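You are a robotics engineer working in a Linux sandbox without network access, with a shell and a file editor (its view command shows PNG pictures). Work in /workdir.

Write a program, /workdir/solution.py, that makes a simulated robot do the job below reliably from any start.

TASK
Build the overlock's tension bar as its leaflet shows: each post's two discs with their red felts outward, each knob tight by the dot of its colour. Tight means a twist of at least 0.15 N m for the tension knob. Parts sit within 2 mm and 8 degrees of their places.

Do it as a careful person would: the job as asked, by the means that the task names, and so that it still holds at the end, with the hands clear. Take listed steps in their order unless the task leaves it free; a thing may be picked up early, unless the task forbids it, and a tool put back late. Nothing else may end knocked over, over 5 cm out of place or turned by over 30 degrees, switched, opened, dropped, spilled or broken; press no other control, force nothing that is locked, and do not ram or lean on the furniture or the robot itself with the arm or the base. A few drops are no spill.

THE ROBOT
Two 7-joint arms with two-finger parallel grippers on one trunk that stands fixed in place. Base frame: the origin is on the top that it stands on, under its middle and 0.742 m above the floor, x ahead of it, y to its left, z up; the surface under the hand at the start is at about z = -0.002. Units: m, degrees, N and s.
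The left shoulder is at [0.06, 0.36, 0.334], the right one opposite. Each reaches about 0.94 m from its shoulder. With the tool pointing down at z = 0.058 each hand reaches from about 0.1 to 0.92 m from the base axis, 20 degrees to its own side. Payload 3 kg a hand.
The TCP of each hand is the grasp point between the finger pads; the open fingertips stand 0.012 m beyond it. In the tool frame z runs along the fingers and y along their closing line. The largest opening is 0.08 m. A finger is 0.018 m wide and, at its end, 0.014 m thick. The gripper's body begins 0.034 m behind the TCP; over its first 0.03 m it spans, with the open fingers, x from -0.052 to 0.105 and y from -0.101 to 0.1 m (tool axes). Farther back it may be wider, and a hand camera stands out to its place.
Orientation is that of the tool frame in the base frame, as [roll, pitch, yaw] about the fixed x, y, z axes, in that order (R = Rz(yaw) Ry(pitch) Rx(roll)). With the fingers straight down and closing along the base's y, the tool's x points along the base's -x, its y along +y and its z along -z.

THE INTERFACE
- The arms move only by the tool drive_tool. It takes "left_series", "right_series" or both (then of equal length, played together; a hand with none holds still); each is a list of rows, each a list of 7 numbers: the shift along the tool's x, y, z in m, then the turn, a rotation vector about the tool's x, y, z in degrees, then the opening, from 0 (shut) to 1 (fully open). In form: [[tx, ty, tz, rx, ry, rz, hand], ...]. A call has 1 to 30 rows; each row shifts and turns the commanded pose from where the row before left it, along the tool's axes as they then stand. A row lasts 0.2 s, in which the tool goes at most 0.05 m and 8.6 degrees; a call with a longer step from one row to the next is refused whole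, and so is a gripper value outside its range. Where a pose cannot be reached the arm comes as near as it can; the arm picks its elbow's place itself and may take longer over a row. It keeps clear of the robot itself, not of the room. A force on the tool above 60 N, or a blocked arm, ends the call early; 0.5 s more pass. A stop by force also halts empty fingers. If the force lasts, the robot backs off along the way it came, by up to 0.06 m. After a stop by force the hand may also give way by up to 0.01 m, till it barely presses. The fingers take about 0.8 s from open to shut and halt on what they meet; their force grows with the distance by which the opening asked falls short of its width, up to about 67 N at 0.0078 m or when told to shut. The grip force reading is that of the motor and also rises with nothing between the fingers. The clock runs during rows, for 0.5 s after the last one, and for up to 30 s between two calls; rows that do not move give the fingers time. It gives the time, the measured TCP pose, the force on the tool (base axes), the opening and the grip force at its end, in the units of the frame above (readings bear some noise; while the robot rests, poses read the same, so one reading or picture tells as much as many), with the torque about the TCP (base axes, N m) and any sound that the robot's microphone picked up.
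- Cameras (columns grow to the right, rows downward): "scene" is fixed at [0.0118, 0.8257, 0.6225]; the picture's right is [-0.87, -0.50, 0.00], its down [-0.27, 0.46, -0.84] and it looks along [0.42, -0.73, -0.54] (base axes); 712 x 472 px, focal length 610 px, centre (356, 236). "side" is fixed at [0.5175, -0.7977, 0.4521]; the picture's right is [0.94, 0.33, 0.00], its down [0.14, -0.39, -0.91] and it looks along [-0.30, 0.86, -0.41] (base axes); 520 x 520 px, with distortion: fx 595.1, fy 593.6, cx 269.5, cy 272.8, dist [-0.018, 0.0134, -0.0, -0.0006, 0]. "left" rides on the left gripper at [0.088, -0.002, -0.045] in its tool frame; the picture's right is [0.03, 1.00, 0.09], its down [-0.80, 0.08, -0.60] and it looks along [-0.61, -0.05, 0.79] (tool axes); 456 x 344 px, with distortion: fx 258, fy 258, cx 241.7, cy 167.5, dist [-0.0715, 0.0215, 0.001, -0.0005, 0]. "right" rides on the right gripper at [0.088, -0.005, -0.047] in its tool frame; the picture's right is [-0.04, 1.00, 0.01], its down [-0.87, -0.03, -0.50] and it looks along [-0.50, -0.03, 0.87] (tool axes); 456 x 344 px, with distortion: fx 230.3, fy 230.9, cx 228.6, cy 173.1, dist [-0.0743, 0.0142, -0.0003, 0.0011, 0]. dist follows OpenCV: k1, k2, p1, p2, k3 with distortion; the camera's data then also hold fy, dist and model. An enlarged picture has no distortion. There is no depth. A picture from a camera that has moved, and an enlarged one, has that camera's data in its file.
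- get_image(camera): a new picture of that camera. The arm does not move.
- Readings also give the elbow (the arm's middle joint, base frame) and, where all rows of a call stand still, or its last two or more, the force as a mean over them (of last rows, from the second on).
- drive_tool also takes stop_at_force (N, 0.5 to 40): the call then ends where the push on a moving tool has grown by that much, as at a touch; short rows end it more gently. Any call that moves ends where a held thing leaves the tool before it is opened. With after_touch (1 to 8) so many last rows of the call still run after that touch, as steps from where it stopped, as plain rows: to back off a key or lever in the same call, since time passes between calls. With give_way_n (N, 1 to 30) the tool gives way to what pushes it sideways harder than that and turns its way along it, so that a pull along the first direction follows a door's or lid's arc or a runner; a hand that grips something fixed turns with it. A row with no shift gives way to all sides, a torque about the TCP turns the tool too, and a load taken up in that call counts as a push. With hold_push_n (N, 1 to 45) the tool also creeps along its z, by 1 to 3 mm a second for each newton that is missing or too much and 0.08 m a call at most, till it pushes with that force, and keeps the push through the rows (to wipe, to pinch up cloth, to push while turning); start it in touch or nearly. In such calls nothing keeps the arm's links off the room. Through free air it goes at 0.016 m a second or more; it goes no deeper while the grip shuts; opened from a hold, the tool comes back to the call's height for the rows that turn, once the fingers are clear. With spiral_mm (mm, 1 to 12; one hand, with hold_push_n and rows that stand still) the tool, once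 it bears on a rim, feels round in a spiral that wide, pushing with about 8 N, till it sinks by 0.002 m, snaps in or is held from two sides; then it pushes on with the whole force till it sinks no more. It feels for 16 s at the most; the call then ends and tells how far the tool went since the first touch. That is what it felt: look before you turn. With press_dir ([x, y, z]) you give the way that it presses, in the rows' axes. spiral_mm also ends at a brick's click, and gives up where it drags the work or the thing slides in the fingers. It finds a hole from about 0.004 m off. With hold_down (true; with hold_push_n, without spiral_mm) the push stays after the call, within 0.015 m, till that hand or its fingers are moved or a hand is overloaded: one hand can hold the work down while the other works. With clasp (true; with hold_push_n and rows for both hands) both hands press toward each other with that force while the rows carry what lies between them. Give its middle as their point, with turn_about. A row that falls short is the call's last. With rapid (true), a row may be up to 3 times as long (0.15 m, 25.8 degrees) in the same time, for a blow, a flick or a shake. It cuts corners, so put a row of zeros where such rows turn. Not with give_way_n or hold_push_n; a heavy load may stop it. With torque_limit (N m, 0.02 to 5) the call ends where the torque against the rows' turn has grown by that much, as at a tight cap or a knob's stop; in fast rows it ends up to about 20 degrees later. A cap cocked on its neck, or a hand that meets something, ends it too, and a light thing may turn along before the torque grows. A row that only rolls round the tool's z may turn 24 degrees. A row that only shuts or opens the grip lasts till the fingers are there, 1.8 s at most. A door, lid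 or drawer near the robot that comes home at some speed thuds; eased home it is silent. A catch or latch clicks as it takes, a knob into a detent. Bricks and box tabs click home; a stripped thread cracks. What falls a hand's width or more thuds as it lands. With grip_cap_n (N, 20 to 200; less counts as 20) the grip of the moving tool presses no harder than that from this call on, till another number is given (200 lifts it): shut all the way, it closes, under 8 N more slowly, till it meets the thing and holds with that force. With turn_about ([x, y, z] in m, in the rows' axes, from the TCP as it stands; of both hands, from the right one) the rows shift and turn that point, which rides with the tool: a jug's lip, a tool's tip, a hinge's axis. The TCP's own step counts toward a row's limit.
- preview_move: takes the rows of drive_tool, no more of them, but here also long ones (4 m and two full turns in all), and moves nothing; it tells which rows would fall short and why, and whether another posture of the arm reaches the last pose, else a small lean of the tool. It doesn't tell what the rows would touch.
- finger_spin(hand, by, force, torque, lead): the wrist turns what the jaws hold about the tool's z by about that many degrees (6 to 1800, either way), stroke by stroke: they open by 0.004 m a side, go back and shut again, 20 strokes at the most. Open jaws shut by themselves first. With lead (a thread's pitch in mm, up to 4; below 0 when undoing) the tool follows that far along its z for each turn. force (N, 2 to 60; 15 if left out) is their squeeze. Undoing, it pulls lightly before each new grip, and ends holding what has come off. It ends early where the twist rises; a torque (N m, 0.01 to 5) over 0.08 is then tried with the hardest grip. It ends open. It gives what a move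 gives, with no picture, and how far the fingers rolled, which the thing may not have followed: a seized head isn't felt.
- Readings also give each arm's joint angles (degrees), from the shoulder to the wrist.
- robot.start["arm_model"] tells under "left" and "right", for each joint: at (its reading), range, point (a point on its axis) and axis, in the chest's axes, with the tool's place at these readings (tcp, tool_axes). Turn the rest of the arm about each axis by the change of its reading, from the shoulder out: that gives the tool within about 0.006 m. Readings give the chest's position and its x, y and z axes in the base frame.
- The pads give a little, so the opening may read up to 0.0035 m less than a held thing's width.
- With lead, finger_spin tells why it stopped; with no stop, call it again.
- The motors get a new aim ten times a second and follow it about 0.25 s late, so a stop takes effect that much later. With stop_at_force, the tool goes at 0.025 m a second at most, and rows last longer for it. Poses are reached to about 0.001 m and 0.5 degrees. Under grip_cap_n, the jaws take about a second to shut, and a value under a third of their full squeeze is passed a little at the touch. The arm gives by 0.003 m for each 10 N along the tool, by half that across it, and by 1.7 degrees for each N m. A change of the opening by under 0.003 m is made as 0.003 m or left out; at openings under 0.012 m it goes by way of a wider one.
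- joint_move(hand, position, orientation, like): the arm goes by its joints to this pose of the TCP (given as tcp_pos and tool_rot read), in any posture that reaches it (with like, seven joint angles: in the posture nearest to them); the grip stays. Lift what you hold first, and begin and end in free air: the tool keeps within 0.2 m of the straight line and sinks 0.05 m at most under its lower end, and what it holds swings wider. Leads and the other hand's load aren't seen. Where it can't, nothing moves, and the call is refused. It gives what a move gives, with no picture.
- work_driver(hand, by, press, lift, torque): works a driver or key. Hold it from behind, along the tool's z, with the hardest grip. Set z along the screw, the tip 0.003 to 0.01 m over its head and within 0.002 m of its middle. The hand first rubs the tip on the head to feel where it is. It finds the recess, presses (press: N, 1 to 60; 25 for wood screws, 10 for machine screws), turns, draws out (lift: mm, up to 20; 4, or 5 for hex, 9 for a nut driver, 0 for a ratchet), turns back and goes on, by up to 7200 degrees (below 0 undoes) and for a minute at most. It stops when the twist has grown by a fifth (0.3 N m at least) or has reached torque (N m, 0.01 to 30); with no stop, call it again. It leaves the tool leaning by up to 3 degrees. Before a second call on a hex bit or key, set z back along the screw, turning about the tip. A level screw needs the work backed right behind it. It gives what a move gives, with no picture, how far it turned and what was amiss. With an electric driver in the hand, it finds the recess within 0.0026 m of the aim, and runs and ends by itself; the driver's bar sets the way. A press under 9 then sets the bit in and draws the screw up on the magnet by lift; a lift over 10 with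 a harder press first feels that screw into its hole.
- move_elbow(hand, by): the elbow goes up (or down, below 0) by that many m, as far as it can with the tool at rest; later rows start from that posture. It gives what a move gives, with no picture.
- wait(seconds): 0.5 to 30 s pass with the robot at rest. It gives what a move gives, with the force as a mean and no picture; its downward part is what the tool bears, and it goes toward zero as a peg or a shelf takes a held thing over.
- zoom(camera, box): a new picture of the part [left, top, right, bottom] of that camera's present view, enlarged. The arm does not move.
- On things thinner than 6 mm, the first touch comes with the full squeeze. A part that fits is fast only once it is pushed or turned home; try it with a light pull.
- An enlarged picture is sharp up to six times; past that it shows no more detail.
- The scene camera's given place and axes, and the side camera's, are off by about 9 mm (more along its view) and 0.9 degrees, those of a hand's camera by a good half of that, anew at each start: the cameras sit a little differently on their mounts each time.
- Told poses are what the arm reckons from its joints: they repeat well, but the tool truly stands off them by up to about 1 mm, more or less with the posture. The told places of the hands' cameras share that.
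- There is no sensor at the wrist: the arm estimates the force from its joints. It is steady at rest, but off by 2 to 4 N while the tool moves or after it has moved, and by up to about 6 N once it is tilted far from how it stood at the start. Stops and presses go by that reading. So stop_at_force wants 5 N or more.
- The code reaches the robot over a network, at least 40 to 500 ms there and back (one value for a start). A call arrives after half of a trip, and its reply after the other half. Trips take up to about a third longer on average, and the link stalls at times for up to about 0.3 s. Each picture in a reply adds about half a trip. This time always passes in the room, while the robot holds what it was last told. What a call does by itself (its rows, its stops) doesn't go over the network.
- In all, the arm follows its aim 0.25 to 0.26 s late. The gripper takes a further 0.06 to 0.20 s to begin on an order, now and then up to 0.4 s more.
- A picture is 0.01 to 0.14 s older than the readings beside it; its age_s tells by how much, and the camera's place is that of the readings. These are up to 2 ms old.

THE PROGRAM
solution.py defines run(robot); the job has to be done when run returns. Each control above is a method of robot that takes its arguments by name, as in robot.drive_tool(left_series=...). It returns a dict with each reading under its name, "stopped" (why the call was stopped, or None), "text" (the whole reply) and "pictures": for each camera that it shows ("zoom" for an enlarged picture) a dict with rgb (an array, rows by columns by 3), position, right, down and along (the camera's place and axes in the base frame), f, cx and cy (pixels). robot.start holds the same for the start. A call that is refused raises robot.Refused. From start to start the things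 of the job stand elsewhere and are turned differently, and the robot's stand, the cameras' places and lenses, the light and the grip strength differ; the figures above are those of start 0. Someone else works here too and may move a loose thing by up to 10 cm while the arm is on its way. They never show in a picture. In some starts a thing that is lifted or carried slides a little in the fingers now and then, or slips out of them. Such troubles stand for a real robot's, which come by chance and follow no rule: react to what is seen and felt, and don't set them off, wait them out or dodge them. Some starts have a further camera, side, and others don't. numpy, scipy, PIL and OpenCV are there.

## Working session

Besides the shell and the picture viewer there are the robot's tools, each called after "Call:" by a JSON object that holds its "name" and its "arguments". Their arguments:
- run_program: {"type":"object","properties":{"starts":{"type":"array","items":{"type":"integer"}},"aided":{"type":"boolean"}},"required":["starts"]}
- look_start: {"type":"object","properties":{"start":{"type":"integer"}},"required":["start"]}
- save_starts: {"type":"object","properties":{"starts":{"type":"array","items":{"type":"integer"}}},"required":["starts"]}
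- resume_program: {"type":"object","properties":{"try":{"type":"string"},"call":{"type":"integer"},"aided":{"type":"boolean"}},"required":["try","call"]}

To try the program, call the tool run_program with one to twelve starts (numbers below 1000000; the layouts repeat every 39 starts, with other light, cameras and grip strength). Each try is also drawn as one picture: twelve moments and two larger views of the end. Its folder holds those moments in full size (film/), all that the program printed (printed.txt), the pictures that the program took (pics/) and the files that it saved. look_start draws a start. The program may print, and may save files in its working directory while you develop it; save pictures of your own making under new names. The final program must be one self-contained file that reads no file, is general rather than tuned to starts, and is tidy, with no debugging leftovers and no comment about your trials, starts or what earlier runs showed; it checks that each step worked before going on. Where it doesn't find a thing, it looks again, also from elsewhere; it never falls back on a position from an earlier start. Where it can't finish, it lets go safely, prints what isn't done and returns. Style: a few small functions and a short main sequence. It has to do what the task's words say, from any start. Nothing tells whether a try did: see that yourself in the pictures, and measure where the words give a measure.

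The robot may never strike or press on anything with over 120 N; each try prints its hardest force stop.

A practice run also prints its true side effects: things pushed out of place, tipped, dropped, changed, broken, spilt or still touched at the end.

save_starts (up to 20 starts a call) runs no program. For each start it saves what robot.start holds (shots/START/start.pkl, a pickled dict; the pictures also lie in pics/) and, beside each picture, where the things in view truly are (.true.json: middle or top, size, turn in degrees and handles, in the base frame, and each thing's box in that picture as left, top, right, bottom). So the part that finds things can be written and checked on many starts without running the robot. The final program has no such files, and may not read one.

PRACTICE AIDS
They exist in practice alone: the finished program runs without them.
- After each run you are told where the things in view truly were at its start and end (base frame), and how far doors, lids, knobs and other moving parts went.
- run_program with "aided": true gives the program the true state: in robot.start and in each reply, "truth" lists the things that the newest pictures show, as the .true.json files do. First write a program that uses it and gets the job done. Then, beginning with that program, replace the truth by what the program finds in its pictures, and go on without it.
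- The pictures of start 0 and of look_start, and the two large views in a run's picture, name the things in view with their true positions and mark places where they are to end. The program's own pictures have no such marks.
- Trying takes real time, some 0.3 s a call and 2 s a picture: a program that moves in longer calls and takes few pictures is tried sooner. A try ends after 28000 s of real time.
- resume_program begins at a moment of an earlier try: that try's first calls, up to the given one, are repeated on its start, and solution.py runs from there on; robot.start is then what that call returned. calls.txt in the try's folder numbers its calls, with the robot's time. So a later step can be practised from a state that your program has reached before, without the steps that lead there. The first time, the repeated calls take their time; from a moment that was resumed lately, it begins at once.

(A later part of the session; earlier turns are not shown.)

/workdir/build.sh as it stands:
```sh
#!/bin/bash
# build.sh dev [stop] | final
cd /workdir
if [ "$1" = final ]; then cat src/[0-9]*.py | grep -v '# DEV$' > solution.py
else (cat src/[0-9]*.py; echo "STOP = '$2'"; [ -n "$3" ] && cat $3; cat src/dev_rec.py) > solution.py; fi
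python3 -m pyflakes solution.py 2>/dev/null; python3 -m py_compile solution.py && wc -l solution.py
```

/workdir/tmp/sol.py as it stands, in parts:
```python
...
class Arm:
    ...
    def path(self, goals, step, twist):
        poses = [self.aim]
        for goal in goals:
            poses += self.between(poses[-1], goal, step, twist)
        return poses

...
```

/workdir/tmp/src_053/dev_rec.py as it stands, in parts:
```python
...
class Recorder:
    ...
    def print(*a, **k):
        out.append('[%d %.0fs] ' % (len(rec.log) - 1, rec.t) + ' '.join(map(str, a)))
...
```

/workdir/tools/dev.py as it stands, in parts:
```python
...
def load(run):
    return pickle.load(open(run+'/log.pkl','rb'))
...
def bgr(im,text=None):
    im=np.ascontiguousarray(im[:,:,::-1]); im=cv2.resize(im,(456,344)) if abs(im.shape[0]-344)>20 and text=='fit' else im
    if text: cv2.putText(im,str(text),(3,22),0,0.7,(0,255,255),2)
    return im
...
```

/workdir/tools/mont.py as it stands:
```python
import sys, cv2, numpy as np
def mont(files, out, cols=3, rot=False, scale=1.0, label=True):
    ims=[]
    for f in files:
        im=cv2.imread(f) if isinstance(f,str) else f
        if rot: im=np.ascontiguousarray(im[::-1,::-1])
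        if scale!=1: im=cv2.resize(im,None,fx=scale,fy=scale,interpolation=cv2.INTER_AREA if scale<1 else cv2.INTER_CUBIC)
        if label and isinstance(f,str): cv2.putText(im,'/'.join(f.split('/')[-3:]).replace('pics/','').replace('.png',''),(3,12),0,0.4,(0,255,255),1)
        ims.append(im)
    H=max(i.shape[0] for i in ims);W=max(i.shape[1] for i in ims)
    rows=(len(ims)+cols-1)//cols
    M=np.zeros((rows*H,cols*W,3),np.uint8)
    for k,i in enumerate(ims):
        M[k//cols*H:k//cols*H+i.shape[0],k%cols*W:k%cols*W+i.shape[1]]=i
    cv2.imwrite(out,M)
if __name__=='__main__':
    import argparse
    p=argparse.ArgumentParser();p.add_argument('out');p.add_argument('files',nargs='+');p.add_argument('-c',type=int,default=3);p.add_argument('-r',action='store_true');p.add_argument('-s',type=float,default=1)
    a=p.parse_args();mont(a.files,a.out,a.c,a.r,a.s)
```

```bash
cd /workdir && ls -d runs/*start97 runs/04[6-9]* runs/050* | tr '\n' ' '; echo; for r in runs/*start97; do echo $r; grep -h "cinch" $r/out.txt | sed -E 's/\(.* hand\): the torque grew.*one//' | cut -c1-70 | tr '\n' ';'; echo; done; for r in runs/051* runs/055*; do echo -n "${r#runs/}: "; grep -h "cinch" $r/out.txt | sed -E 's/^\[[^]]*\] *cinch //; s/stopped in row ([0-9]+).*one /r\1 F/; s/twist /T/' | tr '\n' ' '; echo; done; cat tmp/exp_twist.py | head -30
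```

```text
runs/041_start97 runs/042_start97 runs/043_start97 runs/044_start97 runs/046_start21 runs/047_start21 runs/048_start21 runs/049_start21 runs/050_start21 runs/050_start22 runs/050_start26 runs/050_start45 
runs/041_start97

runs/042_start97

runs/043_start97
[376 677s]    cinch stopped in row 7  [-0.9, 1.3, -0.2] [-0.29, 0.02, ;    if reply["stopped"] and knob.place[2] < bench.on_post(index, 42.5 ;  File "solution.py", line 1464, in cinch;    print("X before", rel(arm), arm.joints); r = _cinch(arm, knob); pr;
runs/044_start97
[399 710s]    cinch stopped in row 3  55.2;[401 717s]    cinch twist 0.50;[477 986s]    cinch stopped in row 2  54.8;[479 992s]    cinch twist 0.33;
051_start105: r2 F58.4 T0.46 r2 F58.0 T0.60 r2 F57.3 T0.62 r2 F58.4 T0.49 
051_start118: r3 F45.4 T0.63 r2 F45.3 T0.39 r2 F45.0 T0.70 r2 F44.8 T0.54 
051_start122: r2 F57.7 T0.59 r2 F58.8 T0.57 r2 F57.4 T0.60 r3 F58.2 T0.44 
051_start123: r2 F38.1 T0.40 r2 F37.3 T0.60 r6 F38.2 T0.59 r4 F38.0 T0.54 
051_start129: r15 F19.7 T0.31 r2 F20.3 T0.21 r5 F20.2 T0.37 r3 F20.1 T0.40 
051_start130: r3 F59.4 T0.52 r2 F59.4 T0.35 r2 F59.0 T0.55 r3 F59.0 T0.54 
051_start132: 
051_start27: r4 F60.8 T0.53 r6 F60.8 T0.56 r3 F61.4 T0.59 r6 F60.6 T0.48 
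051_start60: r2 F25.4 T0.30 r3 F24.4 T0.28 r3 F25.1 T0.33 r3 F25.3 T0.27 
051_start62: r3 F51.8 T0.64 r2 F51.9 T0.58 r9 F51.5 T0.69 r4 F51.5 T0.59 
051_start63: r3 F38.1 T0.59 r2 F38.2 T0.59 r2 F37.9 T0.44 r3 F37.9 T0.47 
051_start64: r2 F49.2 T0.61 r3 F49.2 T0.63 r2 F49.4 T0.47 r3 F49.3 T0.38 
055_start157: r2 F34.8 T0.45 r3 F34.9 T0.53 r2 F35.1 T0.49 r8 F34.9 T0.47 
055_start159: r2 F60.9 T0.61 r3 F60.8 T0.60 r2 F61.3 T0.60 r6 F60.7 T0.57 
055_start161: r3 F61.8 T0.65 r3 F61.9 T0.88 r2 F62.1 T0.75 r3 F61.8 T0.44 
055_start162: r3 F65.2 T0.66 r3 F65.2 T0.59 r3 F65.2 T0.56 r2 F65.0 T0.44 
055_start164: r2 F34.8 T0.53 r2 F34.6 T0.56 r9 F34.6 T0.49 r2 F34.9 T0.46 
055_start168: r3 F50.7 T0.55 r3 F51.5 T0.44 r7 F51.7 T0.62 r2 F50.7 T0.61 
055_start169: r7 F44.5 T0.63 r5 F45.2 T0.62 r2 F44.4 T0.47 r3 F44.9 T0.44 
055_start171: r6 F28.1 T0.46 r3 F27.8 T0.31 r4 F28.0 T0.48 r6 F28.1 T0.22 
055_start173: r2 F23.8 T0.33 r2 F24.2 T0.25 r7 F23.7 T0.36 r3 F23.6 T0.29 
055_start175: r5 F62.4 T0.67 r2 F62.1 T0.55 r3 F62.0 T0.62 r2 F61.7 T0.62 
_steps, _tighten, _cinch = leaflet_steps, tighten, cinch
def leaflet_steps():
    return [s for s in _steps() if s[-1] in (1, 2)]
def rel(arm):
    arm.look(arm.place, 0.02)
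    T = arm.robot.truth
    k = min((t for t in T if t['name'] == 'tension knob'), key=lambda t: length(t['centre'] - arm.place)); b = [t for t in T if t['name'] == 'tension bar'][0]
    return 'knob %.0f bar %.0f rel %.0f %s' % (k['yaw'], b['yaw'], (k['yaw'] - b['yaw']) % 360, b['centre'])
def cinch(arm, knob):
    print("X before", rel(arm), arm.joints); r = _cinch(arm, knob); print("X after", r, rel(arm)); return r
def tighten(bench, kind, index):
    _tighten(bench, kind, index)
    arm = bench.arm
    arm.creep(holding(KNOB_GRIP, follow_knob(bench, index).place, arm.polar(arm.pose)[3]), (0.01, 0))
    arm.roll([-8] * 8)
    tq = lambda r: r[arm.side + '_wrist_torque'][2]
    for n in range(1 if index == 1 else 5):
        a = tq(bench.robot.last); arm.set_opening(0); push = 0.4 * arm.squeeze
        arm.roll([0] * 6 + ([0.7] * 6 if n == 0 else [2] * 8), hold_push_n=push); b = tq(bench.robot.last); t = extra(bench.robot.last)
        arm.set_opening(KNOB_GAP); c = tq(bench.robot.last)
        print("X measure %.2f %.2f" % (b - a, b - c), t, rel(arm)); arm.roll([0])
    arm.go(shifted(arm.aim, UP * 0.035), step=0.01)
```

```bash
cd /workdir && ./build.sh final && grep -n -i -E "DEV|STOP\b|truth|print|open\(|pickle|trial|start[0-9]" solution.py | cut -c1-150; awk 'length>140' solution.py | wc -l; cp solution.py tmp/final_v2.py; rm -rf tmp/src_056; cp -r src tmp/src_056; sed -n '/^def drag/,/^def depth_for/p' solution.py
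```

```text
1489 solution.py
1344:            print(f"{what}: {trouble}")
1486:        print(f"Giving up: {trouble}. Not done:", ", ".join(step[0] for step in steps))
8
def drag(bench, spot, way, play):
    """Sets the shut fingertips on a thing whose top is at a spot or some play above it, and slides it along."""
    tools = [pose(hanging(heading, pitch), spot) @ pose(place=[-8 * MM * (pitch < 0), 0, -12 * MM])
             for heading in HEADINGS for pitch in (0, -10, -20)]
    options = [(arm, tool, 0.3 * angle_between(tool[:3, 2], -UP) + 4 * abs(tool[:3, 1] @ unit(way))) for arm in bench.arms for tool in tools]
    tool, arm = approach(bench, options, 0, 0.04), bench.arm
    arm.opening = 0
    arm.descend(*route(bench, arm, shifted(tool, UP * 0.04)))
    arm.creep(shifted(tool, UP * -3 * MM), (play + 4.5 * MM, 0))
    if arm.place[2] < tool[2, 3] + play:
        arm.move(shifted(arm.aim, UP * -3 * MM), shifted(arm.aim, way - UP * 3 * MM), step=1.5 * MM)
    arm.go(shifted(arm.aim, UP * 0.04), step=0.01)


def slide_board(bench, base):
    """Where a part lies too close to an arm's base to be taken, slides its board out a little."""
    places = np.array([part.place for part in bench.parts]).reshape(-1, 3) * [1, 1, 0]
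    if length(places - base).min(initial=1) > 0.16:
        return
    nearest = places[length(places - base).argmin()]
    way = unit(nearest - base) * min(0.17 - length(nearest - base), 0.035)
    offsets = np.mgrid[-30:31:10, -30:31:10, 0:1].reshape(3, -1).T * MM
    around = places[length(places - nearest) < 0.19].mean(0) + offsets
    spot = around[(np.minimum(length(around[:, None] - places).min(1), 0.04) - 0.3 * length(offsets)).argmax()]
    drag(bench, spot + UP * (bench.table + BOARD), way, 3.5 * MM)
    for y in STRIPS:
        scan(bench, 0.3, y * np.sign(base[1]))


def draw_out(bench, part):
    """Slides a part that the fingers can't take toward the side where the ground looks plain and nothing is in the way."""
    place, (normal, offset) = part.place, bench.leaflets
    view, ways = look_down(bench, 0.3, place[1]).look(place, 0.055), ring(1)[:, 0]
    colours = sample(view.logs, view.project(place + ways * np.arange(18, 50, 3)[:, None, None] * MM))
    unrest = ndimage.gaussian_filter1d(length(colours - np.median(colours[:4], (0, 1))).mean(0), 4, mode="wrap")
    ends = place + 0.03 * ways
    room = length((ends[:, None] - bench.obstacles(bench.arm, place))[..., :2]).min(1)
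    way = ways[(unrest - 6 * np.minimum(room, 0.07) - 10 * np.minimum(ends @ normal - offset, 0.07)).argmin()]
    height = 2 * (part.shape.radius if angle_between(part.axis, UP) > 75 else part.shape.half) + BAR_TOP * bench.over_bar(place)
    drag(bench, np.r_[place[:2], bench.table + height] + 4 * MM * way, 0.03 * way, 10 * MM if part.kind == "disc" else 4 * MM)
    scan(bench, 0.3, place[1])


def depth_for(shape):
```

Call:
{"name": "run_program", "arguments": {"starts": [28,29,30,31,32,33,34,35,36,37,38]}}

```text
start 28: the program ran to its end; ended at 1494 s after 748 calls; force stops 0; side effects: none; picture: runs/056_start28/film.png
truly, at the start (base frame, m): tension bar middle [0.299, 0.033, 0.024], turned 111.0 degrees; tension disc middle [0.341, -0.198, 0.013], turned -84.0 degrees; tension disc middle [0.43, -0.197, 0.013], turned 83.0 degrees; needle spring middle [0.238, 0.328, 0.01], turned -171.0 degrees; tension disc middle [0.431, -0.249, 0.013], turned 95.0 degrees; tension disc middle [0.341, -0.25, 0.013], turned 72.0 degrees; needle spring middle [0.398, 0.244, 0.01], turned 142.0 degrees; tension disc middle [0.341, -0.302, 0.013], turned -78.0 degrees; tension disc middle [0.431, -0.302, 0.013], turned -93.0 degrees; looper spring middle [0.249, 0.411, 0.01], turned 89.0 degrees; tension disc middle [0.432, -0.354, 0.013], turned 85.0 degrees; tension disc middle [0.342, -0.354, 0.013], turned -72.0 degrees; looper spring middle [0.378, 0.331, 0.01], turned 39.0 degrees; tension knob middle [0.293, 0.325, 0.011], turned 163.0 degrees; tension knob middle [0.331, 0.272, 0.011], turned 13.0 degrees; tension knob middle [0.343, 0.407, 0.011], turned 165.0 degrees
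truly, at the end (base frame, m): tension bar middle [0.297, 0.033, 0.024], turned 110.0 degrees; tension disc middle [0.326, -0.055, 0.026], turned -138.0 degrees; tension disc middle [0.262, 0.119, 0.03], turned -150.0 degrees; needle spring middle [0.326, -0.055, 0.04], turned 58.0 degrees; tension disc middle [0.283, 0.061, 0.026], turned 54.0 degrees; tension disc middle [0.304, 0.003, 0.03], turned 17.0 degrees; needle spring middle [0.305, 0.003, 0.039], turned 43.0 degrees; tension disc middle [0.262, 0.119, 0.026], turned -101.0 degrees; tension disc middle [0.283, 0.061, 0.03], turned -137.0 degrees; looper spring middle [0.262, 0.118, 0.039], turned 109.0 degrees; tension disc middle [0.304, 0.003, 0.026], turned 59.0 degrees; tension disc middle [0.326, -0.055, 0.03], turned -112.0 degrees; looper spring middle [0.283, 0.061, 0.039], turned -120.0 degrees; tension knob middle [0.326, -0.056, 0.057], turned 160.0 degrees; tension knob middle [0.305, 0.003, 0.057], turned 20.0 degrees; tension knob middle [0.283, 0.061, 0.057], turned -84.0 degrees
the white spring on the green post: it lies differently
the yellow knob on the yellow post: it is no longer where it was

start 29: the program ran to its end; ended at 1457 s after 703 calls; force stops 0; side effects: none; picture: runs/056_start29/film.png
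truly, at the start (base frame, m): tension bar middle [0.257, 0.045, 0.03], turned 2.0 degrees; tension disc middle [0.34, -0.22, 0.019], turned -73.0 degrees; tension disc middle [0.43, -0.228, 0.019], turned 81.0 degrees; needle spring middle [0.239, 0.191, 0.016], turned -118.0 degrees; tension disc middle [0.425, -0.28, 0.019], turned -77.0 degrees; tension disc middle [0.336, -0.272, 0.019], turned 69.0 degrees; needle spring middle [0.329, -0.175, 0.008], turned 82.0 degrees; tension disc middle [0.33, -0.324, 0.019], turned 79.0 degrees; tension disc middle [0.42, -0.332, 0.019], turned -84.0 degrees; looper spring middle [0.376, 0.35, 0.016], turned -40.0 degrees; tension disc middle [0.415, -0.384, 0.019], turned -97.0 degrees; tension disc middle [0.326, -0.375, 0.019], turned -105.0 degrees; looper spring middle [0.287, 0.266, 0.016], turned 101.0 degrees; tension knob middle [0.359, 0.214, 0.017], turned 41.0 degrees; tension knob middle [0.406, -0.181, 0.009], turned 42.0 degrees; tension knob middle [0.35, 0.283, 0.017], turned -123.0 degrees
truly, at the end (base frame, m): tension bar middle [0.259, 0.04, 0.03], turned 2.0 degrees; tension disc middle [0.166, 0.04, 0.031], turned -96.0 degrees; tension disc middle [0.352, 0.046, 0.035], turned 112.0 degrees; needle spring middle [0.228, 0.042, 0.045], turned -156.0 degrees; tension disc middle [0.228, 0.042, 0.031], turned -46.0 degrees; tension disc middle [0.228, 0.042, 0.035], turned 87.0 degrees; needle spring middle [0.166, 0.04, 0.045], turned 68.0 degrees; tension disc middle [0.29, 0.044, 0.031], turned 114.0 degrees; tension disc middle [0.29, 0.044, 0.035], turned -35.0 degrees; looper spring middle [0.29, 0.044, 0.045], turned -65.0 degrees; tension disc middle [0.352, 0.046, 0.031], turned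 -51.0 degrees; tension disc middle [0.166, 0.041, 0.035], turned 130.0 degrees; looper spring middle [0.352, 0.045, 0.045], turned 88.0 degrees; tension knob middle [0.166, 0.041, 0.063], turned 55.0 degrees; tension knob middle [0.228, 0.042, 0.063], turned 134.0 degrees; tension knob middle [0.29, 0.044, 0.063], turned -55.0 degrees
the white spring on the green post: it lies differently

start 30: the program ran to its end; ended at 1643 s after 771 calls; force stops 0; side effects: none; picture: runs/056_start30/film.png
truly, at the start (base frame, m): tension bar middle [0.242, 0.028, 0.022], turned -106.0 degrees; tension disc middle [0.251, 0.39, 0.011], turned 84.0 degrees; tension disc middle [0.339, 0.371, 0.011], turned 89.0 degrees; needle spring middle [0.204, -0.236, 0.0], turned -139.0 degrees; tension disc middle [0.328, 0.32, 0.011], turned 80.0 degrees; tension disc middle [0.24, 0.339, 0.011], turned -88.0 degrees; needle spring middle [0.366, -0.363, 0.008], turned -155.0 degrees; tension disc middle [0.229, 0.288, 0.011], turned -116.0 degrees; tension disc middle [0.317, 0.269, 0.011], turned -94.0 degrees; looper spring middle [0.22, -0.296, 0.008], turned 138.0 degrees; tension disc middle [0.306, 0.218, 0.011], turned 77.0 degrees; tension disc middle [0.218, 0.237, 0.011], turned 66.0 degrees; looper spring middle [0.245, -0.255, 0.008], turned -7.0 degrees; tension knob middle [0.332, -0.334, 0.009], turned -18.0 degrees; tension knob middle [0.307, -0.176, 0.009], turned 28.0 degrees; tension knob middle [0.37, -0.279, 0.009], turned -44.0 degrees
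truly, at the end (base frame, m): tension bar middle [0.264, 0.028, 0.022], turned -121.0 degrees; tension disc middle [0.25, 0.0, 0.023], turned 26.0 degrees; tension disc middle [0.25, 0.0, 0.027], turned 75.0 degrees; needle spring middle [0.283, 0.053, 0.037], turned 172.0 degrees; tension disc middle [0.218, -0.053, 0.023], turned 110.0 degrees; tension disc middle [0.283, 0.053, 0.027], turned -91.0 degrees; needle spring middle [0.314, 0.107, 0.037], turned -144.0 degrees; tension disc middle [0.282, 0.053, 0.023], turned -100.0 degrees; tension disc middle [0.314, 0.106, 0.027], turned -64.0 degrees; looper spring middle [0.218, -0.053, 0.037], turned 78.0 degrees; tension disc middle [0.314, 0.107, 0.023], turned 122.0 degrees; tension disc middle [0.219, -0.053, 0.027], turned 81.0 degrees; looper spring middle [0.25, 0.001, 0.037], turned -84.0 degrees; tension knob middle [0.314, 0.106, 0.055], turned 22.0 degrees; tension knob middle [0.282, 0.053, 0.055], turned 175.0 degrees; tension knob middle [0.25, 0.0, 0.055], turned 163.0 degrees
the white spring on the blue post: it lies differently
the blue knob on the blue post: the bar is no longer where it was

start 31: the program ran to its end; ended at 1887 s after 806 calls; force stops 0; side effects: none; picture: runs/056_start31/film.png
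truly, at the start (base frame, m): tension bar middle [0.254, -0.046, 0.027], turned 5.0 degrees; tension disc middle [0.346, 0.386, 0.016], turned 56.0 degrees; tension disc middle [0.435, 0.37, 0.016], turned 95.0 degrees; needle spring middle [0.392, -0.376, 0.013], turned -38.0 degrees; tension disc middle [0.426, 0.318, 0.016], turned 88.0 degrees; tension disc middle [0.337, 0.335, 0.016], turned -94.0 degrees; needle spring middle [0.231, -0.319, 0.013], turned 127.0 degrees; tension disc middle [0.328, 0.283, 0.016], turned -101.0 degrees; tension disc middle [0.416, 0.267, 0.016], turned 61.0 degrees; looper spring middle [0.411, -0.236, 0.013], turned -46.0 degrees; tension disc middle [0.407, 0.216, 0.016], turned 71.0 degrees; tension disc middle [0.318, 0.232, 0.016], turned 87.0 degrees; looper spring middle [0.288, -0.304, 0.013], turned -103.0 degrees; tension knob middle [0.343, -0.319, 0.015], turned 36.0 degrees; tension knob middle [0.371, -0.235, 0.015], turned 172.0 degrees; tension knob middle [0.415, -0.194, 0.015], turned 32.0 degrees
truly, at the end (base frame, m): tension bar middle [0.256, -0.035, 0.027], turned 3.0 degrees; tension disc middle [0.225, -0.034, 0.029], turned 108.0 degrees; tension disc middle [0.287, -0.03, 0.033], turned 54.0 degrees; needle spring middle [0.163, -0.038, 0.043], turned 86.0 degrees; tension disc middle [0.349, -0.026, 0.029], turned 46.0 degrees; tension disc middle [0.225, -0.034, 0.033], turned -109.0 degrees; needle spring middle [0.225, -0.034, 0.043], turned -169.0 degrees; tension disc middle [0.164, -0.037, 0.029], turned -93.0 degrees; tension disc middle [0.348, -0.026, 0.033], turned 26.0 degrees; looper spring middle [0.287, -0.03, 0.043], turned 27.0 degrees; tension disc middle [0.287, -0.03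, 0.029], turned 62.0 degrees; tension disc middle [0.163, -0.038, 0.033], turned 87.0 degrees; looper spring middle [0.349, -0.026, 0.043], turned -109.0 degrees; tension knob middle [0.163, -0.037, 0.06], turned 175.0 degrees; tension knob middle [0.225, -0.033, 0.06], turned -50.0 degrees; tension knob middle [0.287, -0.03, 0.06], turned -136.0 degrees
the upper disc on the yellow post: it does not go over the post
the upper disc on the green post: the left arm stopped: stopped in row 7 (left hand): the held thing left the tool; the commanded pose is now the measured one
the white spring on the blue post: it lies differently

start 32: the program ran to its end; ended at 1716 s after 811 calls; force stops 0; side effects: none; picture: runs/056_start32/film.png
truly, at the start (base frame, m): tension bar middle [0.324, -0.012, 0.028], turned -162.0 degrees; tension disc middle [0.301, 0.307, 0.017], turned 103.0 degrees; tension disc middle [0.391, 0.309, 0.017], turned -105.0 degrees; needle spring middle [0.462, -0.375, 0.014], turned -158.0 degrees; tension disc middle [0.392, 0.256, 0.017], turned -99.0 degrees; tension disc middle [0.302, 0.255, 0.017], turned 111.0 degrees; needle spring middle [0.334, -0.431, 0.006], turned -83.0 degrees; tension disc middle [0.303, 0.203, 0.017], turned -87.0 degrees; tension disc middle [0.393, 0.205, 0.017], turned -96.0 degrees; looper spring middle [0.28, -0.432, 0.007], turned -4.0 degrees; tension disc middle [0.394, 0.153, 0.017], turned -108.0 degrees; tension disc middle [0.304, 0.15, 0.017], turned -81.0 degrees; looper spring middle [0.272, -0.234, 0.014], turned -30.0 degrees; tension knob middle [0.394, -0.345, 0.016], turned -167.0 degrees; tension knob middle [0.461, -0.228, 0.016], turned 5.0 degrees; tension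 knob middle [0.41, -0.441, 0.008], turned -48.0 degrees
truly, at the end (base frame, m): tension bar middle [0.323, -0.004, 0.028], turned -164.0 degrees; tension disc middle [0.413, 0.019, 0.03], turned 83.0 degrees; tension disc middle [0.293, -0.015, 0.034], turned -120.0 degrees; needle spring middle [0.412, 0.019, 0.044], turned -52.0 degrees; tension disc middle [0.233, -0.032, 0.03], turned -113.0 degrees; tension disc middle [0.412, 0.019, 0.034], turned 97.0 degrees; needle spring middle [0.353, 0.002, 0.044], turned -158.0 degrees; tension disc middle [0.353, 0.002, 0.03], turned -96.0 degrees; tension disc middle [0.233, -0.032, 0.034], turned -97.0 degrees; looper spring middle [0.233, -0.032, 0.044], turned -8.0 degrees; tension disc middle [0.293, -0.015, 0.03], turned -98.0 degrees; tension disc middle [0.353, 0.002, 0.034], turned -81.0 degrees; looper spring middle [0.293, -0.015, 0.044], turned 15.0 degrees; tension knob middle [0.413, 0.019, 0.061], turned -27.0 degrees; tension knob middle [0.353, 0.002, 0.061], turned -175.0 degrees; tension knob middle [0.294, -0.015, 0.061], turned 109.0 degrees
the white spring on the blue post: it is no longer where it was
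the white spring on the blue post: it had to be stood upright first

start 33: the program ran to its end; ended at 1703 s after 714 calls; force stops 0; side effects: none; picture: runs/056_start33/film.png
truly, at the start (base frame, m): tension bar middle [0.273, -0.013, 0.025], turned 38.0 degrees; tension disc middle [0.364, -0.211, 0.013], turned -98.0 degrees; tension disc middle [0.454, -0.203, 0.013], turned -94.0 degrees; needle spring middle [0.524, -0.25, 0.002], turned 169.0 degrees; tension disc middle [0.459, -0.254, 0.013], turned -76.0 degrees; tension disc middle [0.369, -0.263, 0.013], turned 109.0 degrees; needle spring middle [0.317, -0.181, 0.002], turned -22.0 degrees; tension disc middle [0.374, -0.314, 0.013], turned -77.0 degrees; tension disc middle [0.464, -0.306, 0.013], turned 77.0 degrees; looper spring middle [0.219, 0.201, 0.01], turned -6.0 degrees; tension disc middle [0.468, -0.357, 0.013], turned 82.0 degrees; tension disc middle [0.379, -0.366, 0.013], turned 84.0 degrees; looper spring middle [0.21, 0.278, 0.01], turned 109.0 degrees; tension knob middle [0.378, 0.377, 0.012], turned 114.0 degrees; tension knob middle [0.321, 0.256, 0.012], turned 72.0 degrees; tension knob middle [0.296, 0.212, 0.012], turned 96.0 degrees
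truly, at the end (base frame, m): tension bar middle [0.269, -0.01, 0.025], turned 35.0 degrees; tension disc middle [0.191, -0.06, 0.026], turned -47.0 degrees; tension disc middle [0.342, 0.047, 0.03], turned -31.0 degrees; needle spring middle [0.241, -0.025, 0.04], turned -79.0 degrees; tension disc middle [0.292, 0.01, 0.026], turned -12.0 degrees; tension disc middle [0.242, -0.025, 0.03], turned 175.0 degrees; needle spring middle [0.191, -0.061, 0.04], turned 27.0 degrees; tension disc middle [0.241, -0.026, 0.026], turned -13.0 degrees; tension disc middle [0.292, 0.011, 0.03], turned 143.0 degrees; looper spring middle [0.292, 0.011, 0.04], turned 0.0 degrees; tension disc middle [0.342, 0.047, 0.026], turned 144.0 degrees; tension disc middle [0.191, -0.061, 0.03], turned 164.0 degrees; looper spring middle [0.343, 0.047, 0.04], turned -80.0 degrees; tension knob middle [0.191, -0.061, 0.058], turned 157.0 degrees; tension knob middle [0.242, -0.025, 0.058], turned 174.0 degrees; tension knob middle [0.292, 0.01, 0.058], turned -145.0 degrees
the white spring on the blue post: it lies differently
the green knob on the green post: the right arm stopped: stopped in row 7 (right hand): the held thing left the tool; the commanded pose is now the measured one

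start 34: the program ran to its end; ended at 1453 s after 985 calls; force stops 0; side effects: none; picture: runs/056_start34/film.png
truly, at the start (base frame, m): tension bar middle [0.266, 0.107, 0.022], turned -62.0 degrees; tension disc middle [0.168, 0.479, 0.011], turned 96.0 degrees; tension disc middle [0.256, 0.495, 0.011], turned -84.0 degrees; needle spring middle [0.266, -0.062, 0.0], turned 11.0 degrees; tension disc middle [0.266, 0.444, 0.011], turned -70.0 degrees; tension disc middle [0.177, 0.427, 0.011], turned -67.0 degrees; needle spring middle [0.418, -0.182, 0.008], turned -120.0 degrees; tension disc middle [0.187, 0.376, 0.011], turned 103.0 degrees; tension disc middle [0.275, 0.393, 0.011], turned 87.0 degrees; looper spring middle [0.305, -0.265, 0.0], turned 167.0 degrees; tension disc middle [0.285, 0.342, 0.011], turned 93.0 degrees; tension disc middle [0.197, 0.325, 0.011], turned -73.0 degrees; looper spring middle [0.505, -0.231, 0.0], turned 10.0 degrees; tension knob middle [0.36, -0.162, 0.009], turned -108.0 degrees; tension knob middle [0.461, -0.14, 0.009], turned 117.0 degrees; tension knob middle [0.452, -0.242, 0.006], turned 160.0 degrees
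truly, at the end (base frame, m): 
the black spring on the yellow post: it lies differently
the black spring on the red post: it had to be stood upright first
the black spring on the red post: it lies differently
the black spring on the red post: it had to be stood upright first
the black spring on the red post: it lies differently
the black spring on the red post: this is a white spring
the black spring on the red post: it had to be stood upright first
the black spring on the red post: it is no longer where it was
the black spring on the red post: it had to be stood upright first
the black spring on the red post: it lies differently
the black spring on the red post: it had to be stood upright first
the black spring on the red post: it lies differently
the black spring on the red post: it had to be stood upright first
Giving up: the black spring on the red post failed again and again. Not done: the black spring on the red post, the white spring on the green post, the white spring on the blue post, the yellow knob on the yellow post, tightening the yellow knob, the red knob on the red post, tightening the red knob, the green knob on the green post, tightening the green knob, the blue knob on the blue post, tightening the blue knob

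start 35: the program ran to its end; ended at 1552 s after 797 calls; force stops 0; side effects: none; picture: runs/056_start35/film.png
truly, at the start (base frame, m): tension bar middle [0.31, 0.015, 0.024], turned -96.0 degrees; tension disc middle [0.343, 0.413, 0.012], turned 86.0 degrees; tension disc middle [0.432, 0.422, 0.012], turned -77.0 degrees; needle spring middle [0.316, -0.238, 0.009], turned -1.0 degrees; tension disc middle [0.438, 0.371, 0.012], turned 78.0 degrees; tension disc middle [0.349, 0.36, 0.012], turned -87.0 degrees; needle spring middle [0.494, -0.3, 0.009], turned -89.0 degrees; tension disc middle [0.354, 0.309, 0.012], turned -85.0 degrees; tension disc middle [0.443, 0.319, 0.012], turned 113.0 degrees; looper spring middle [0.341, -0.225, 0.009], turned -81.0 degrees; tension disc middle [0.449, 0.267, 0.012], turned 91.0 degrees; tension disc middle [0.359, 0.258, 0.012], turned 102.0 degrees; looper spring middle [0.337, -0.348, 0.009], turned -144.0 degrees; tension knob middle [0.391, -0.305, 0.011], turned -121.0 degrees; tension knob middle [0.447, -0.213, 0.011], turned 90.0 degrees; tension knob middle [0.427, -0.32, 0.011], turned 176.0 degrees
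truly, at the end (base frame, m): tension bar middle [0.31, 0.018, 0.024], turned -98.0 degrees; tension disc middle [0.327, 0.109, 0.025], turned 33.0 degrees; tension disc middle [0.309, -0.013, 0.029], turned 125.0 degrees; needle spring middle [0.327, 0.11, 0.039], turned 125.0 degrees; tension disc middle [0.309, -0.013, 0.025], turned -67.0 degrees; tension disc middle [0.327, 0.11, 0.029], turned -77.0 degrees; needle spring middle [0.318, 0.048, 0.039], turned 65.0 degrees; tension disc middle [0.318, 0.049, 0.025], turned -20.0 degrees; tension disc middle [0.318, 0.049, 0.029], turned 149.0 degrees; looper spring middle [0.3, -0.074, 0.039], turned -167.0 degrees; tension disc middle [0.299, -0.074, 0.025], turned -37.0 degrees; tension disc middle [0.3, -0.074, 0.029], turned -165.0 degrees; looper spring middle [0.309, -0.012, 0.039], turned 149.0 degrees; tension knob middle [0.327, 0.11, 0.056], turned 119.0 degrees; tension knob middle [0.318, 0.049, 0.056], turned -68.0 degrees; tension knob middle [0.309, -0.013, 0.056], turned 34.0 degrees
the upper disc on the yellow post: the left arm stopped: stopped in row 7 (left hand): the held thing left the tool; the commanded pose is now the measured one

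start 36: the program ran to its end; ended at 1526 s after 738 calls; force stops 0; side effects: none; picture: runs/056_start36/film.png
truly, at the start (base frame, m): tension bar middle [0.387, 0.083, 0.024], turned 117.0 degrees; tension disc middle [0.216, 0.407, 0.013], turned 91.0 degrees; tension disc middle [0.306, 0.413, 0.013], turned 99.0 degrees; needle spring middle [0.354, -0.097, 0.002], turned 164.0 degrees; tension disc middle [0.309, 0.361, 0.013], turned 93.0 degrees; tension disc middle [0.22, 0.355, 0.013], turned 94.0 degrees; needle spring middle [0.38, -0.194, 0.01], turned -55.0 degrees; tension disc middle [0.224, 0.303, 0.013], turned 86.0 degrees; tension disc middle [0.314, 0.31, 0.013], turned -68.0 degrees; looper spring middle [0.499, -0.129, 0.002], turned 169.0 degrees; tension disc middle [0.318, 0.258, 0.013], turned -91.0 degrees; tension disc middle [0.228, 0.251, 0.013], turned -104.0 degrees; looper spring middle [0.309, -0.151, 0.01], turned 16.0 degrees; tension knob middle [0.42, -0.261, 0.012], turned -104.0 degrees; tension knob middle [0.406, -0.096, 0.004], turned -38.0 degrees; tension knob middle [0.444, -0.299, 0.012], turned 13.0 degrees
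truly, at the end (base frame, m): tension bar middle [0.385, 0.085, 0.024], turned 114.0 degrees; tension disc middle [0.37, 0.112, 0.026], turned 77.0 degrees; tension disc middle [0.421, -0.001, 0.03], turned -58.0 degrees; needle spring middle [0.421, -0.001, 0.04], turned 96.0 degrees; tension disc middle [0.344, 0.168, 0.026], turned 1.0 degrees; tension disc middle [0.345, 0.168, 0.03], turned -61.0 degrees; needle spring middle [0.395, 0.055, 0.04], turned -106.0 degrees; tension disc middle [0.396, 0.055, 0.026], turned -41.0 degrees; tension disc middle [0.396, 0.055, 0.03], turned -164.0 degrees; looper spring middle [0.37, 0.112, 0.04], turned 179.0 degrees; tension disc middle [0.421, -0.001, 0.026], turned 173.0 degrees; tension disc middle [0.37, 0.112, 0.03], turned 145.0 degrees; looper spring middle [0.345, 0.168, 0.04], turned -48.0 degrees; tension knob middle [0.421, -0.001, 0.057], turned -67.0 degrees; tension knob middle [0.395, 0.055, 0.057], turned 29.0 degrees; tension knob middle [0.37, 0.112, 0.057], turned 73.0 degrees

start 37: the program ran to its end; ended at 1530 s after 722 calls; force stops 0; side effects: none; picture: runs/056_start37/film.png
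truly, at the start (base frame, m): tension bar middle [0.334, 0.054, 0.021], turned 180.0 degrees; tension disc middle [0.302, 0.38, 0.01], turned 96.0 degrees; tension disc middle [0.392, 0.378, 0.01], turned -100.0 degrees; needle spring middle [0.291, -0.374, 0.007], turned 104.0 degrees; tension disc middle [0.391, 0.326, 0.01], turned 83.0 degrees; tension disc middle [0.301, 0.328, 0.01], turned -91.0 degrees; needle spring middle [0.332, -0.281, 0.007], turned 112.0 degrees; tension disc middle [0.3, 0.276, 0.01], turned -111.0 degrees; tension disc middle [0.39, 0.274, 0.01], turned -92.0 degrees; looper spring middle [0.28, -0.127, -0.001], turned -68.0 degrees; tension disc middle [0.388, 0.223, 0.01], turned 95.0 degrees; tension disc middle [0.298, 0.224, 0.01], turned -107.0 degrees; looper spring middle [0.343, -0.184, 0.007], turned -87.0 degrees; tension knob middle [0.39, -0.379, 0.008], turned -116.0 degrees; tension knob middle [0.398, -0.31, 0.008], turned 124.0 degrees; tension knob middle [0.394, -0.236, 0.008], turned 117.0 degrees
truly, at the end (base frame, m): tension bar middle [0.334, 0.05, 0.021], turned 179.0 degrees; tension disc middle [0.365, 0.047, 0.023], turned -128.0 degrees; tension disc middle [0.241, 0.048, 0.027], turned -146.0 degrees; needle spring middle [0.365, 0.047, 0.037], turned -3.0 degrees; tension disc middle [0.303, 0.047, 0.023], turned 37.0 degrees; tension disc middle [0.365, 0.047, 0.027], turned -120.0 degrees; needle spring middle [0.428, 0.046, 0.037], turned 125.0 degrees; tension disc middle [0.427, 0.045, 0.023], turned -157.0 degrees; tension disc middle [0.303, 0.047, 0.027], turned -121.0 degrees; looper spring middle [0.241, 0.048, 0.037], turned -54.0 degrees; tension disc middle [0.241, 0.048, 0.023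], turned 54.0 degrees; tension disc middle [0.427, 0.045, 0.027], turned -138.0 degrees; looper spring middle [0.303, 0.047, 0.037], turned -71.0 degrees; tension knob middle [0.427, 0.046, 0.054], turned 7.0 degrees; tension knob middle [0.365, 0.046, 0.054], turned -122.0 degrees; tension knob middle [0.303, 0.047, 0.054], turned -128.0 degrees

start 38: the program ran to its end; ended at 1451 s after 742 calls; force stops 0; side effects: none; picture: runs/056_start38/film.png
truly, at the start (base frame, m): tension bar middle [0.316, 0.027, 0.029], turned -2.0 degrees; tension disc middle [0.399, 0.336, 0.018], turned -131.0 degrees; tension disc middle [0.482, 0.299, 0.018], turned -113.0 degrees; needle spring middle [0.323, -0.269, 0.015], turned -120.0 degrees; tension disc middle [0.46, 0.252, 0.018], turned 61.0 degrees; tension disc middle [0.378, 0.288, 0.018], turned -121.0 degrees; needle spring middle [0.326, -0.222, 0.015], turned -78.0 degrees; tension disc middle [0.357, 0.241, 0.018], turned -95.0 degrees; tension disc middle [0.439, 0.204, 0.018], turned 73.0 degrees; looper spring middle [0.412, -0.268, 0.015], turned 88.0 degrees; tension disc middle [0.418, 0.157, 0.018], turned -112.0 degrees; tension disc middle [0.336, 0.194, 0.018], turned 85.0 degrees; looper spring middle [0.209, -0.297, 0.007], turned 82.0 degrees; tension knob middle [0.357, -0.313, 0.016], turned -37.0 degrees; tension knob middle [0.38, -0.254, 0.016], turned -79.0 degrees; tension knob middle [0.373, -0.215, 0.016], turned 107.0 degrees
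truly, at the end (base frame, m): tension bar middle [0.315, 0.022, 0.029], turned -1.0 degrees; tension disc middle [0.284, 0.026, 0.031], turned -160.0 degrees; tension disc middle [0.407, 0.022, 0.035], turned -145.0 degrees; needle spring middle [0.284, 0.025, 0.045], turned -89.0 degrees; tension disc middle [0.407, 0.022, 0.031], turned 19.0 degrees; tension disc middle [0.284, 0.025, 0.035], turned -158.0 degrees; needle spring middle [0.221, 0.027, 0.045], turned -50.0 degrees; tension disc middle [0.221, 0.027, 0.031], turned -114.0 degrees; tension disc middle [0.346, 0.024, 0.035], turned 41.0 degrees; looper spring middle [0.345, 0.024, 0.045], turned -148.0 degrees; tension disc middle [0.346, 0.024, 0.031], turned -124.0 degrees; tension disc middle [0.222, 0.026, 0.035], turned 67.0 degrees; looper spring middle [0.407, 0.022, 0.045], turned -39.0 degrees; tension knob middle [0.222, 0.027, 0.062], turned 107.0 degrees; tension knob middle [0.284, 0.025, 0.062], turned -21.0 degrees; tension knob middle [0.346, 0.024, 0.062], turned -153.0 degrees
the black spring on the red post: it lies differently
the black spring on the red post: the fingers did not close on it
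the black spring on the red post: it is no longer where it was
the white spring on the green post: it lies differently
the yellow knob on the yellow post: it is no longer where it was
```

```bash
cd /workdir && cat tools/pics.py tools/calls.py | head -40; ls runs/056_start34 runs/056_start34/pics | head -20; ls runs/056_start34/pics | wc -l; sed -n '400,404p' runs/056_start34/calls.txt | cut -c1-200
```

```text
import sys,glob,json; sys.path.insert(0,'/workdir/tools')
from dev import *
d=sys.argv[1]; fs=sorted(glob.glob(d+'/pics/*.png'),key=lambda f:int(f.split('/')[-1].split('_')[0]))
num=lambda f:int(f.split('/')[-1].split('_')[0])
sel=[]
for a in sys.argv[2:]:
    if a.startswith('last'): sel+=fs[-int(a[4:]):]
    else: sel+=[f for f in fs if int(a.split('-')[0])<=num(f)<=int(a.split('-')[-1])]
ims=[]
for f in sel:
    j=json.load(open(f[:-3]+'json')); print(num(f),j['position'],j['along'])
    ims.append(bgr(cv2.resize(cv2.imread(f)[...,::-1],(400,300)),num(f)))
mont(ims,'/workdir/tmp/a.png',min(4,len(ims)))
import sys; sys.path.insert(0,'/workdir/tools')
from dev import *
log=load(sys.argv[1]); a,b=int(sys.argv[2]),int(sys.argv[3])
for i in range(a,min(b+1,len(log))):
    n,kw,r,tag=log[i]
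    side='left' if ('left_series' in kw or kw.get('hand')=='left' or kw.get('camera')=='left') else 'right'
    k={x:(len(v) if 'series' in x else v) for x,v in kw.items() if x not in('box',)}
    extra=[l for l in r.get('text','').split('\n') if not re.match(r'(left_|right_|chest|t:|truth)',l)]
    if n=='zoom': print(i,n,side[0],tag if tag else ''); continue
    g=lambda x: np.array(r.get(f'{side}_{x}',0))
    print(i,n,k,'p',g('tcp_pos')*1000,'r',g('tool_rot'),'F',g('wrist_force'),'g',g('finger_gap')*1000,g('gripper_force'),*(['J',g('joint angles')] if len(sys.argv)>4 else []),' '.join(extra)[:300],r.get('refused',''))
runs/056_start34:
calls.txt
film
film.png
pics
printed.txt
solution.py

runs/056_start34/pics:
000_left.json
000_left.png
000_right.json
000_right.png
000_scene.json
000_scene.png
000_side.json
000_side.png
001_left.json
001_left.png
002_right.json
1122
400 609.7 s drive_tool
401 609.9 s zoom
402 610.4 s zoom
403 611.4 s zoom
404 612.3 s zoom
```

View /workdir/runs/056_start34/film.png

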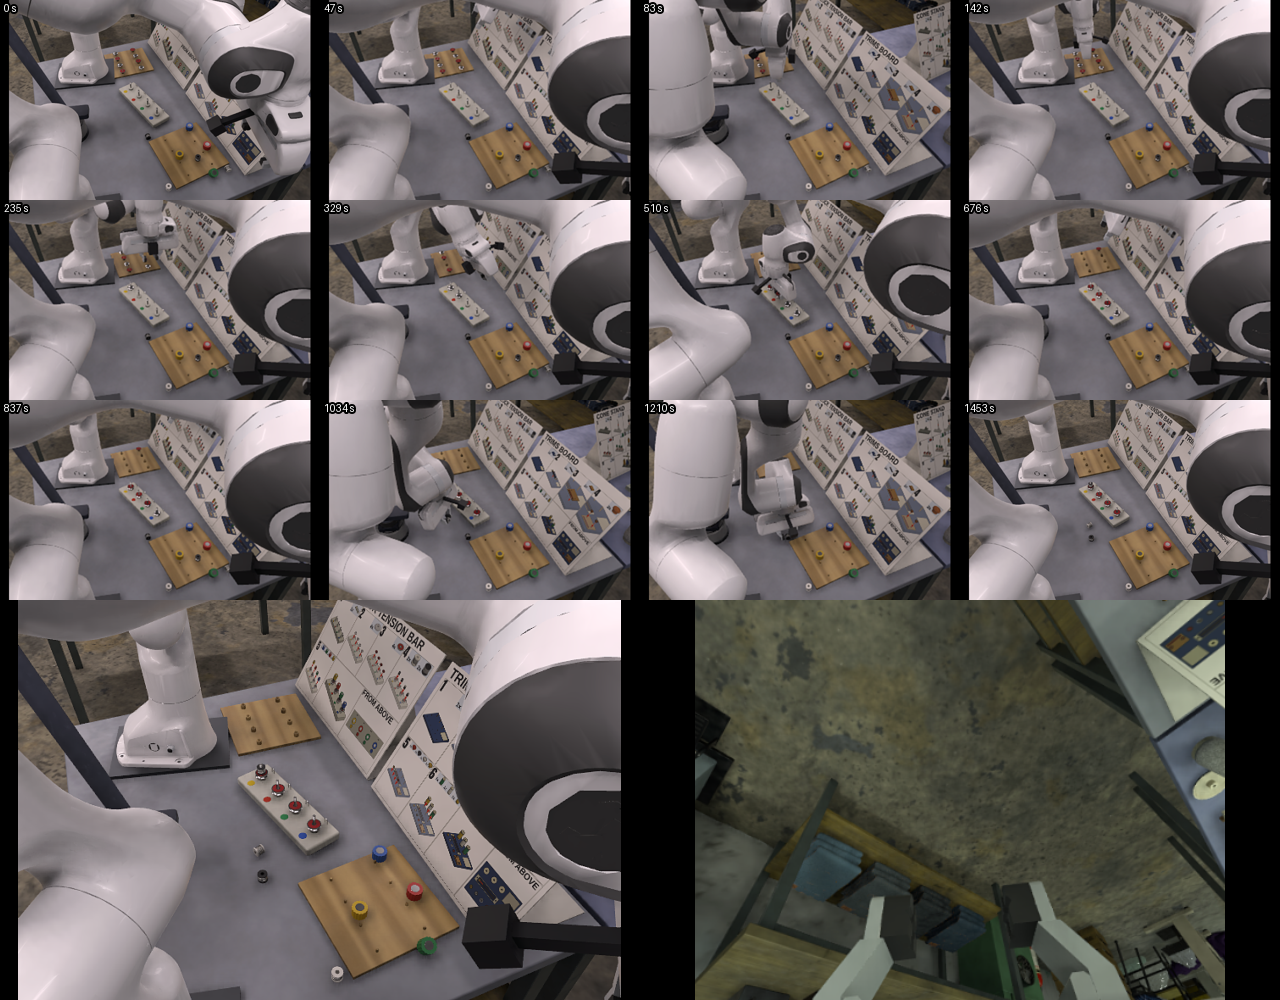

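```bash
cd /workdir && python3 - <<'E'
import glob,json,sys
sys.path.insert(0,'tools')
from dev import *
d='runs/056_start34'
fs=sorted(glob.glob(d+'/pics/*.png'),key=lambda f:int(f.split('/')[-1].split('_')[0]))
sel=[]
for f in fs[-330:]:
    j=json.load(open(f[:-3]+'json'))
    if j['position'][2]<0.3: sel.append((f,j))
print(len(sel),[f.split('/')[-1].split('_')[0] for f,j in sel])
sel=sel[-40:]
ims=[bgr(cv2.resize(cv2.imread(f)[...,::-1],(200,150)),f.split('/')[-1].split('_')[0]) for f,j in sel]
mont(ims,'tmp/a.png',8)
E
```

```text
46 ['740', '745', '756', '757', '758', '759', '762', '765', '769', '773', '778', '780', '786', '789', '790', '791', '792', '795', '798', '802', '805', '807', '812', '827', '832', '834', '839', '856', '861', '863', '918', '920', '926', '951', '953', '971', '973', '978', '995', '1000', '1002', '1007', '1023', '1028', '1031', '1036']
```

View /workdir/tmp/a.png

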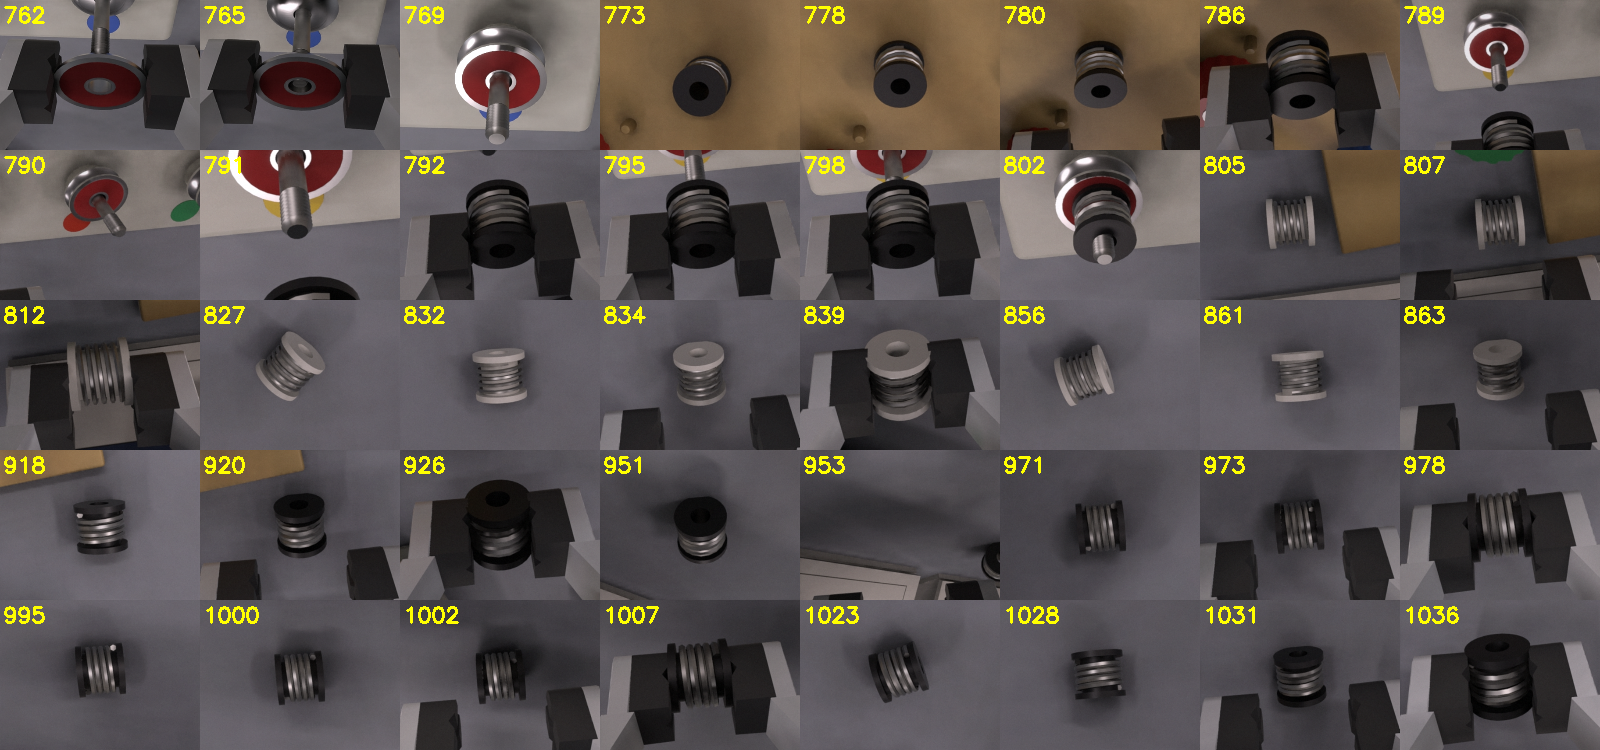

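```bash
cd /workdir && ls runs/056_start28/film; cat > tools/ends.py <<'E'
import glob,json,sys
sys.path.insert(0,'/workdir/tools')
from dev import *
ims=[]
for d in sorted(glob.glob('runs/%s*'%sys.argv[1])):
    fs=sorted(glob.glob(d+'/pics/*zoom*.png'),key=lambda f:int(f.split('/')[-1].split('_')[0]))
    a=cv2.resize(cv2.imread(fs[-1]),(200,150))
    f=cv2.imread(d+'/film.png')[600:1000,18:620]
    hsv=cv2.cvtColor(f,cv2.COLOR_BGR2HSV)
    b=cv2.resize(f[100:310,150:430],(200,150),interpolation=cv2.INTER_AREA)
    ims.append(bgr(np.hstack([a,b])[...,::-1],d.split('start')[1]))
mont(ims,'tmp/a.png',4)
E
python3 tools/ends.py 056
```

```text
00_0s.png
01_39s.png
02_93s.png
03_135s.png
04_190s.png
05_274s.png
06_423s.png
07_589s.png
08_802s.png
09_959s.png
10_1251s.png
11_1494s.png
```

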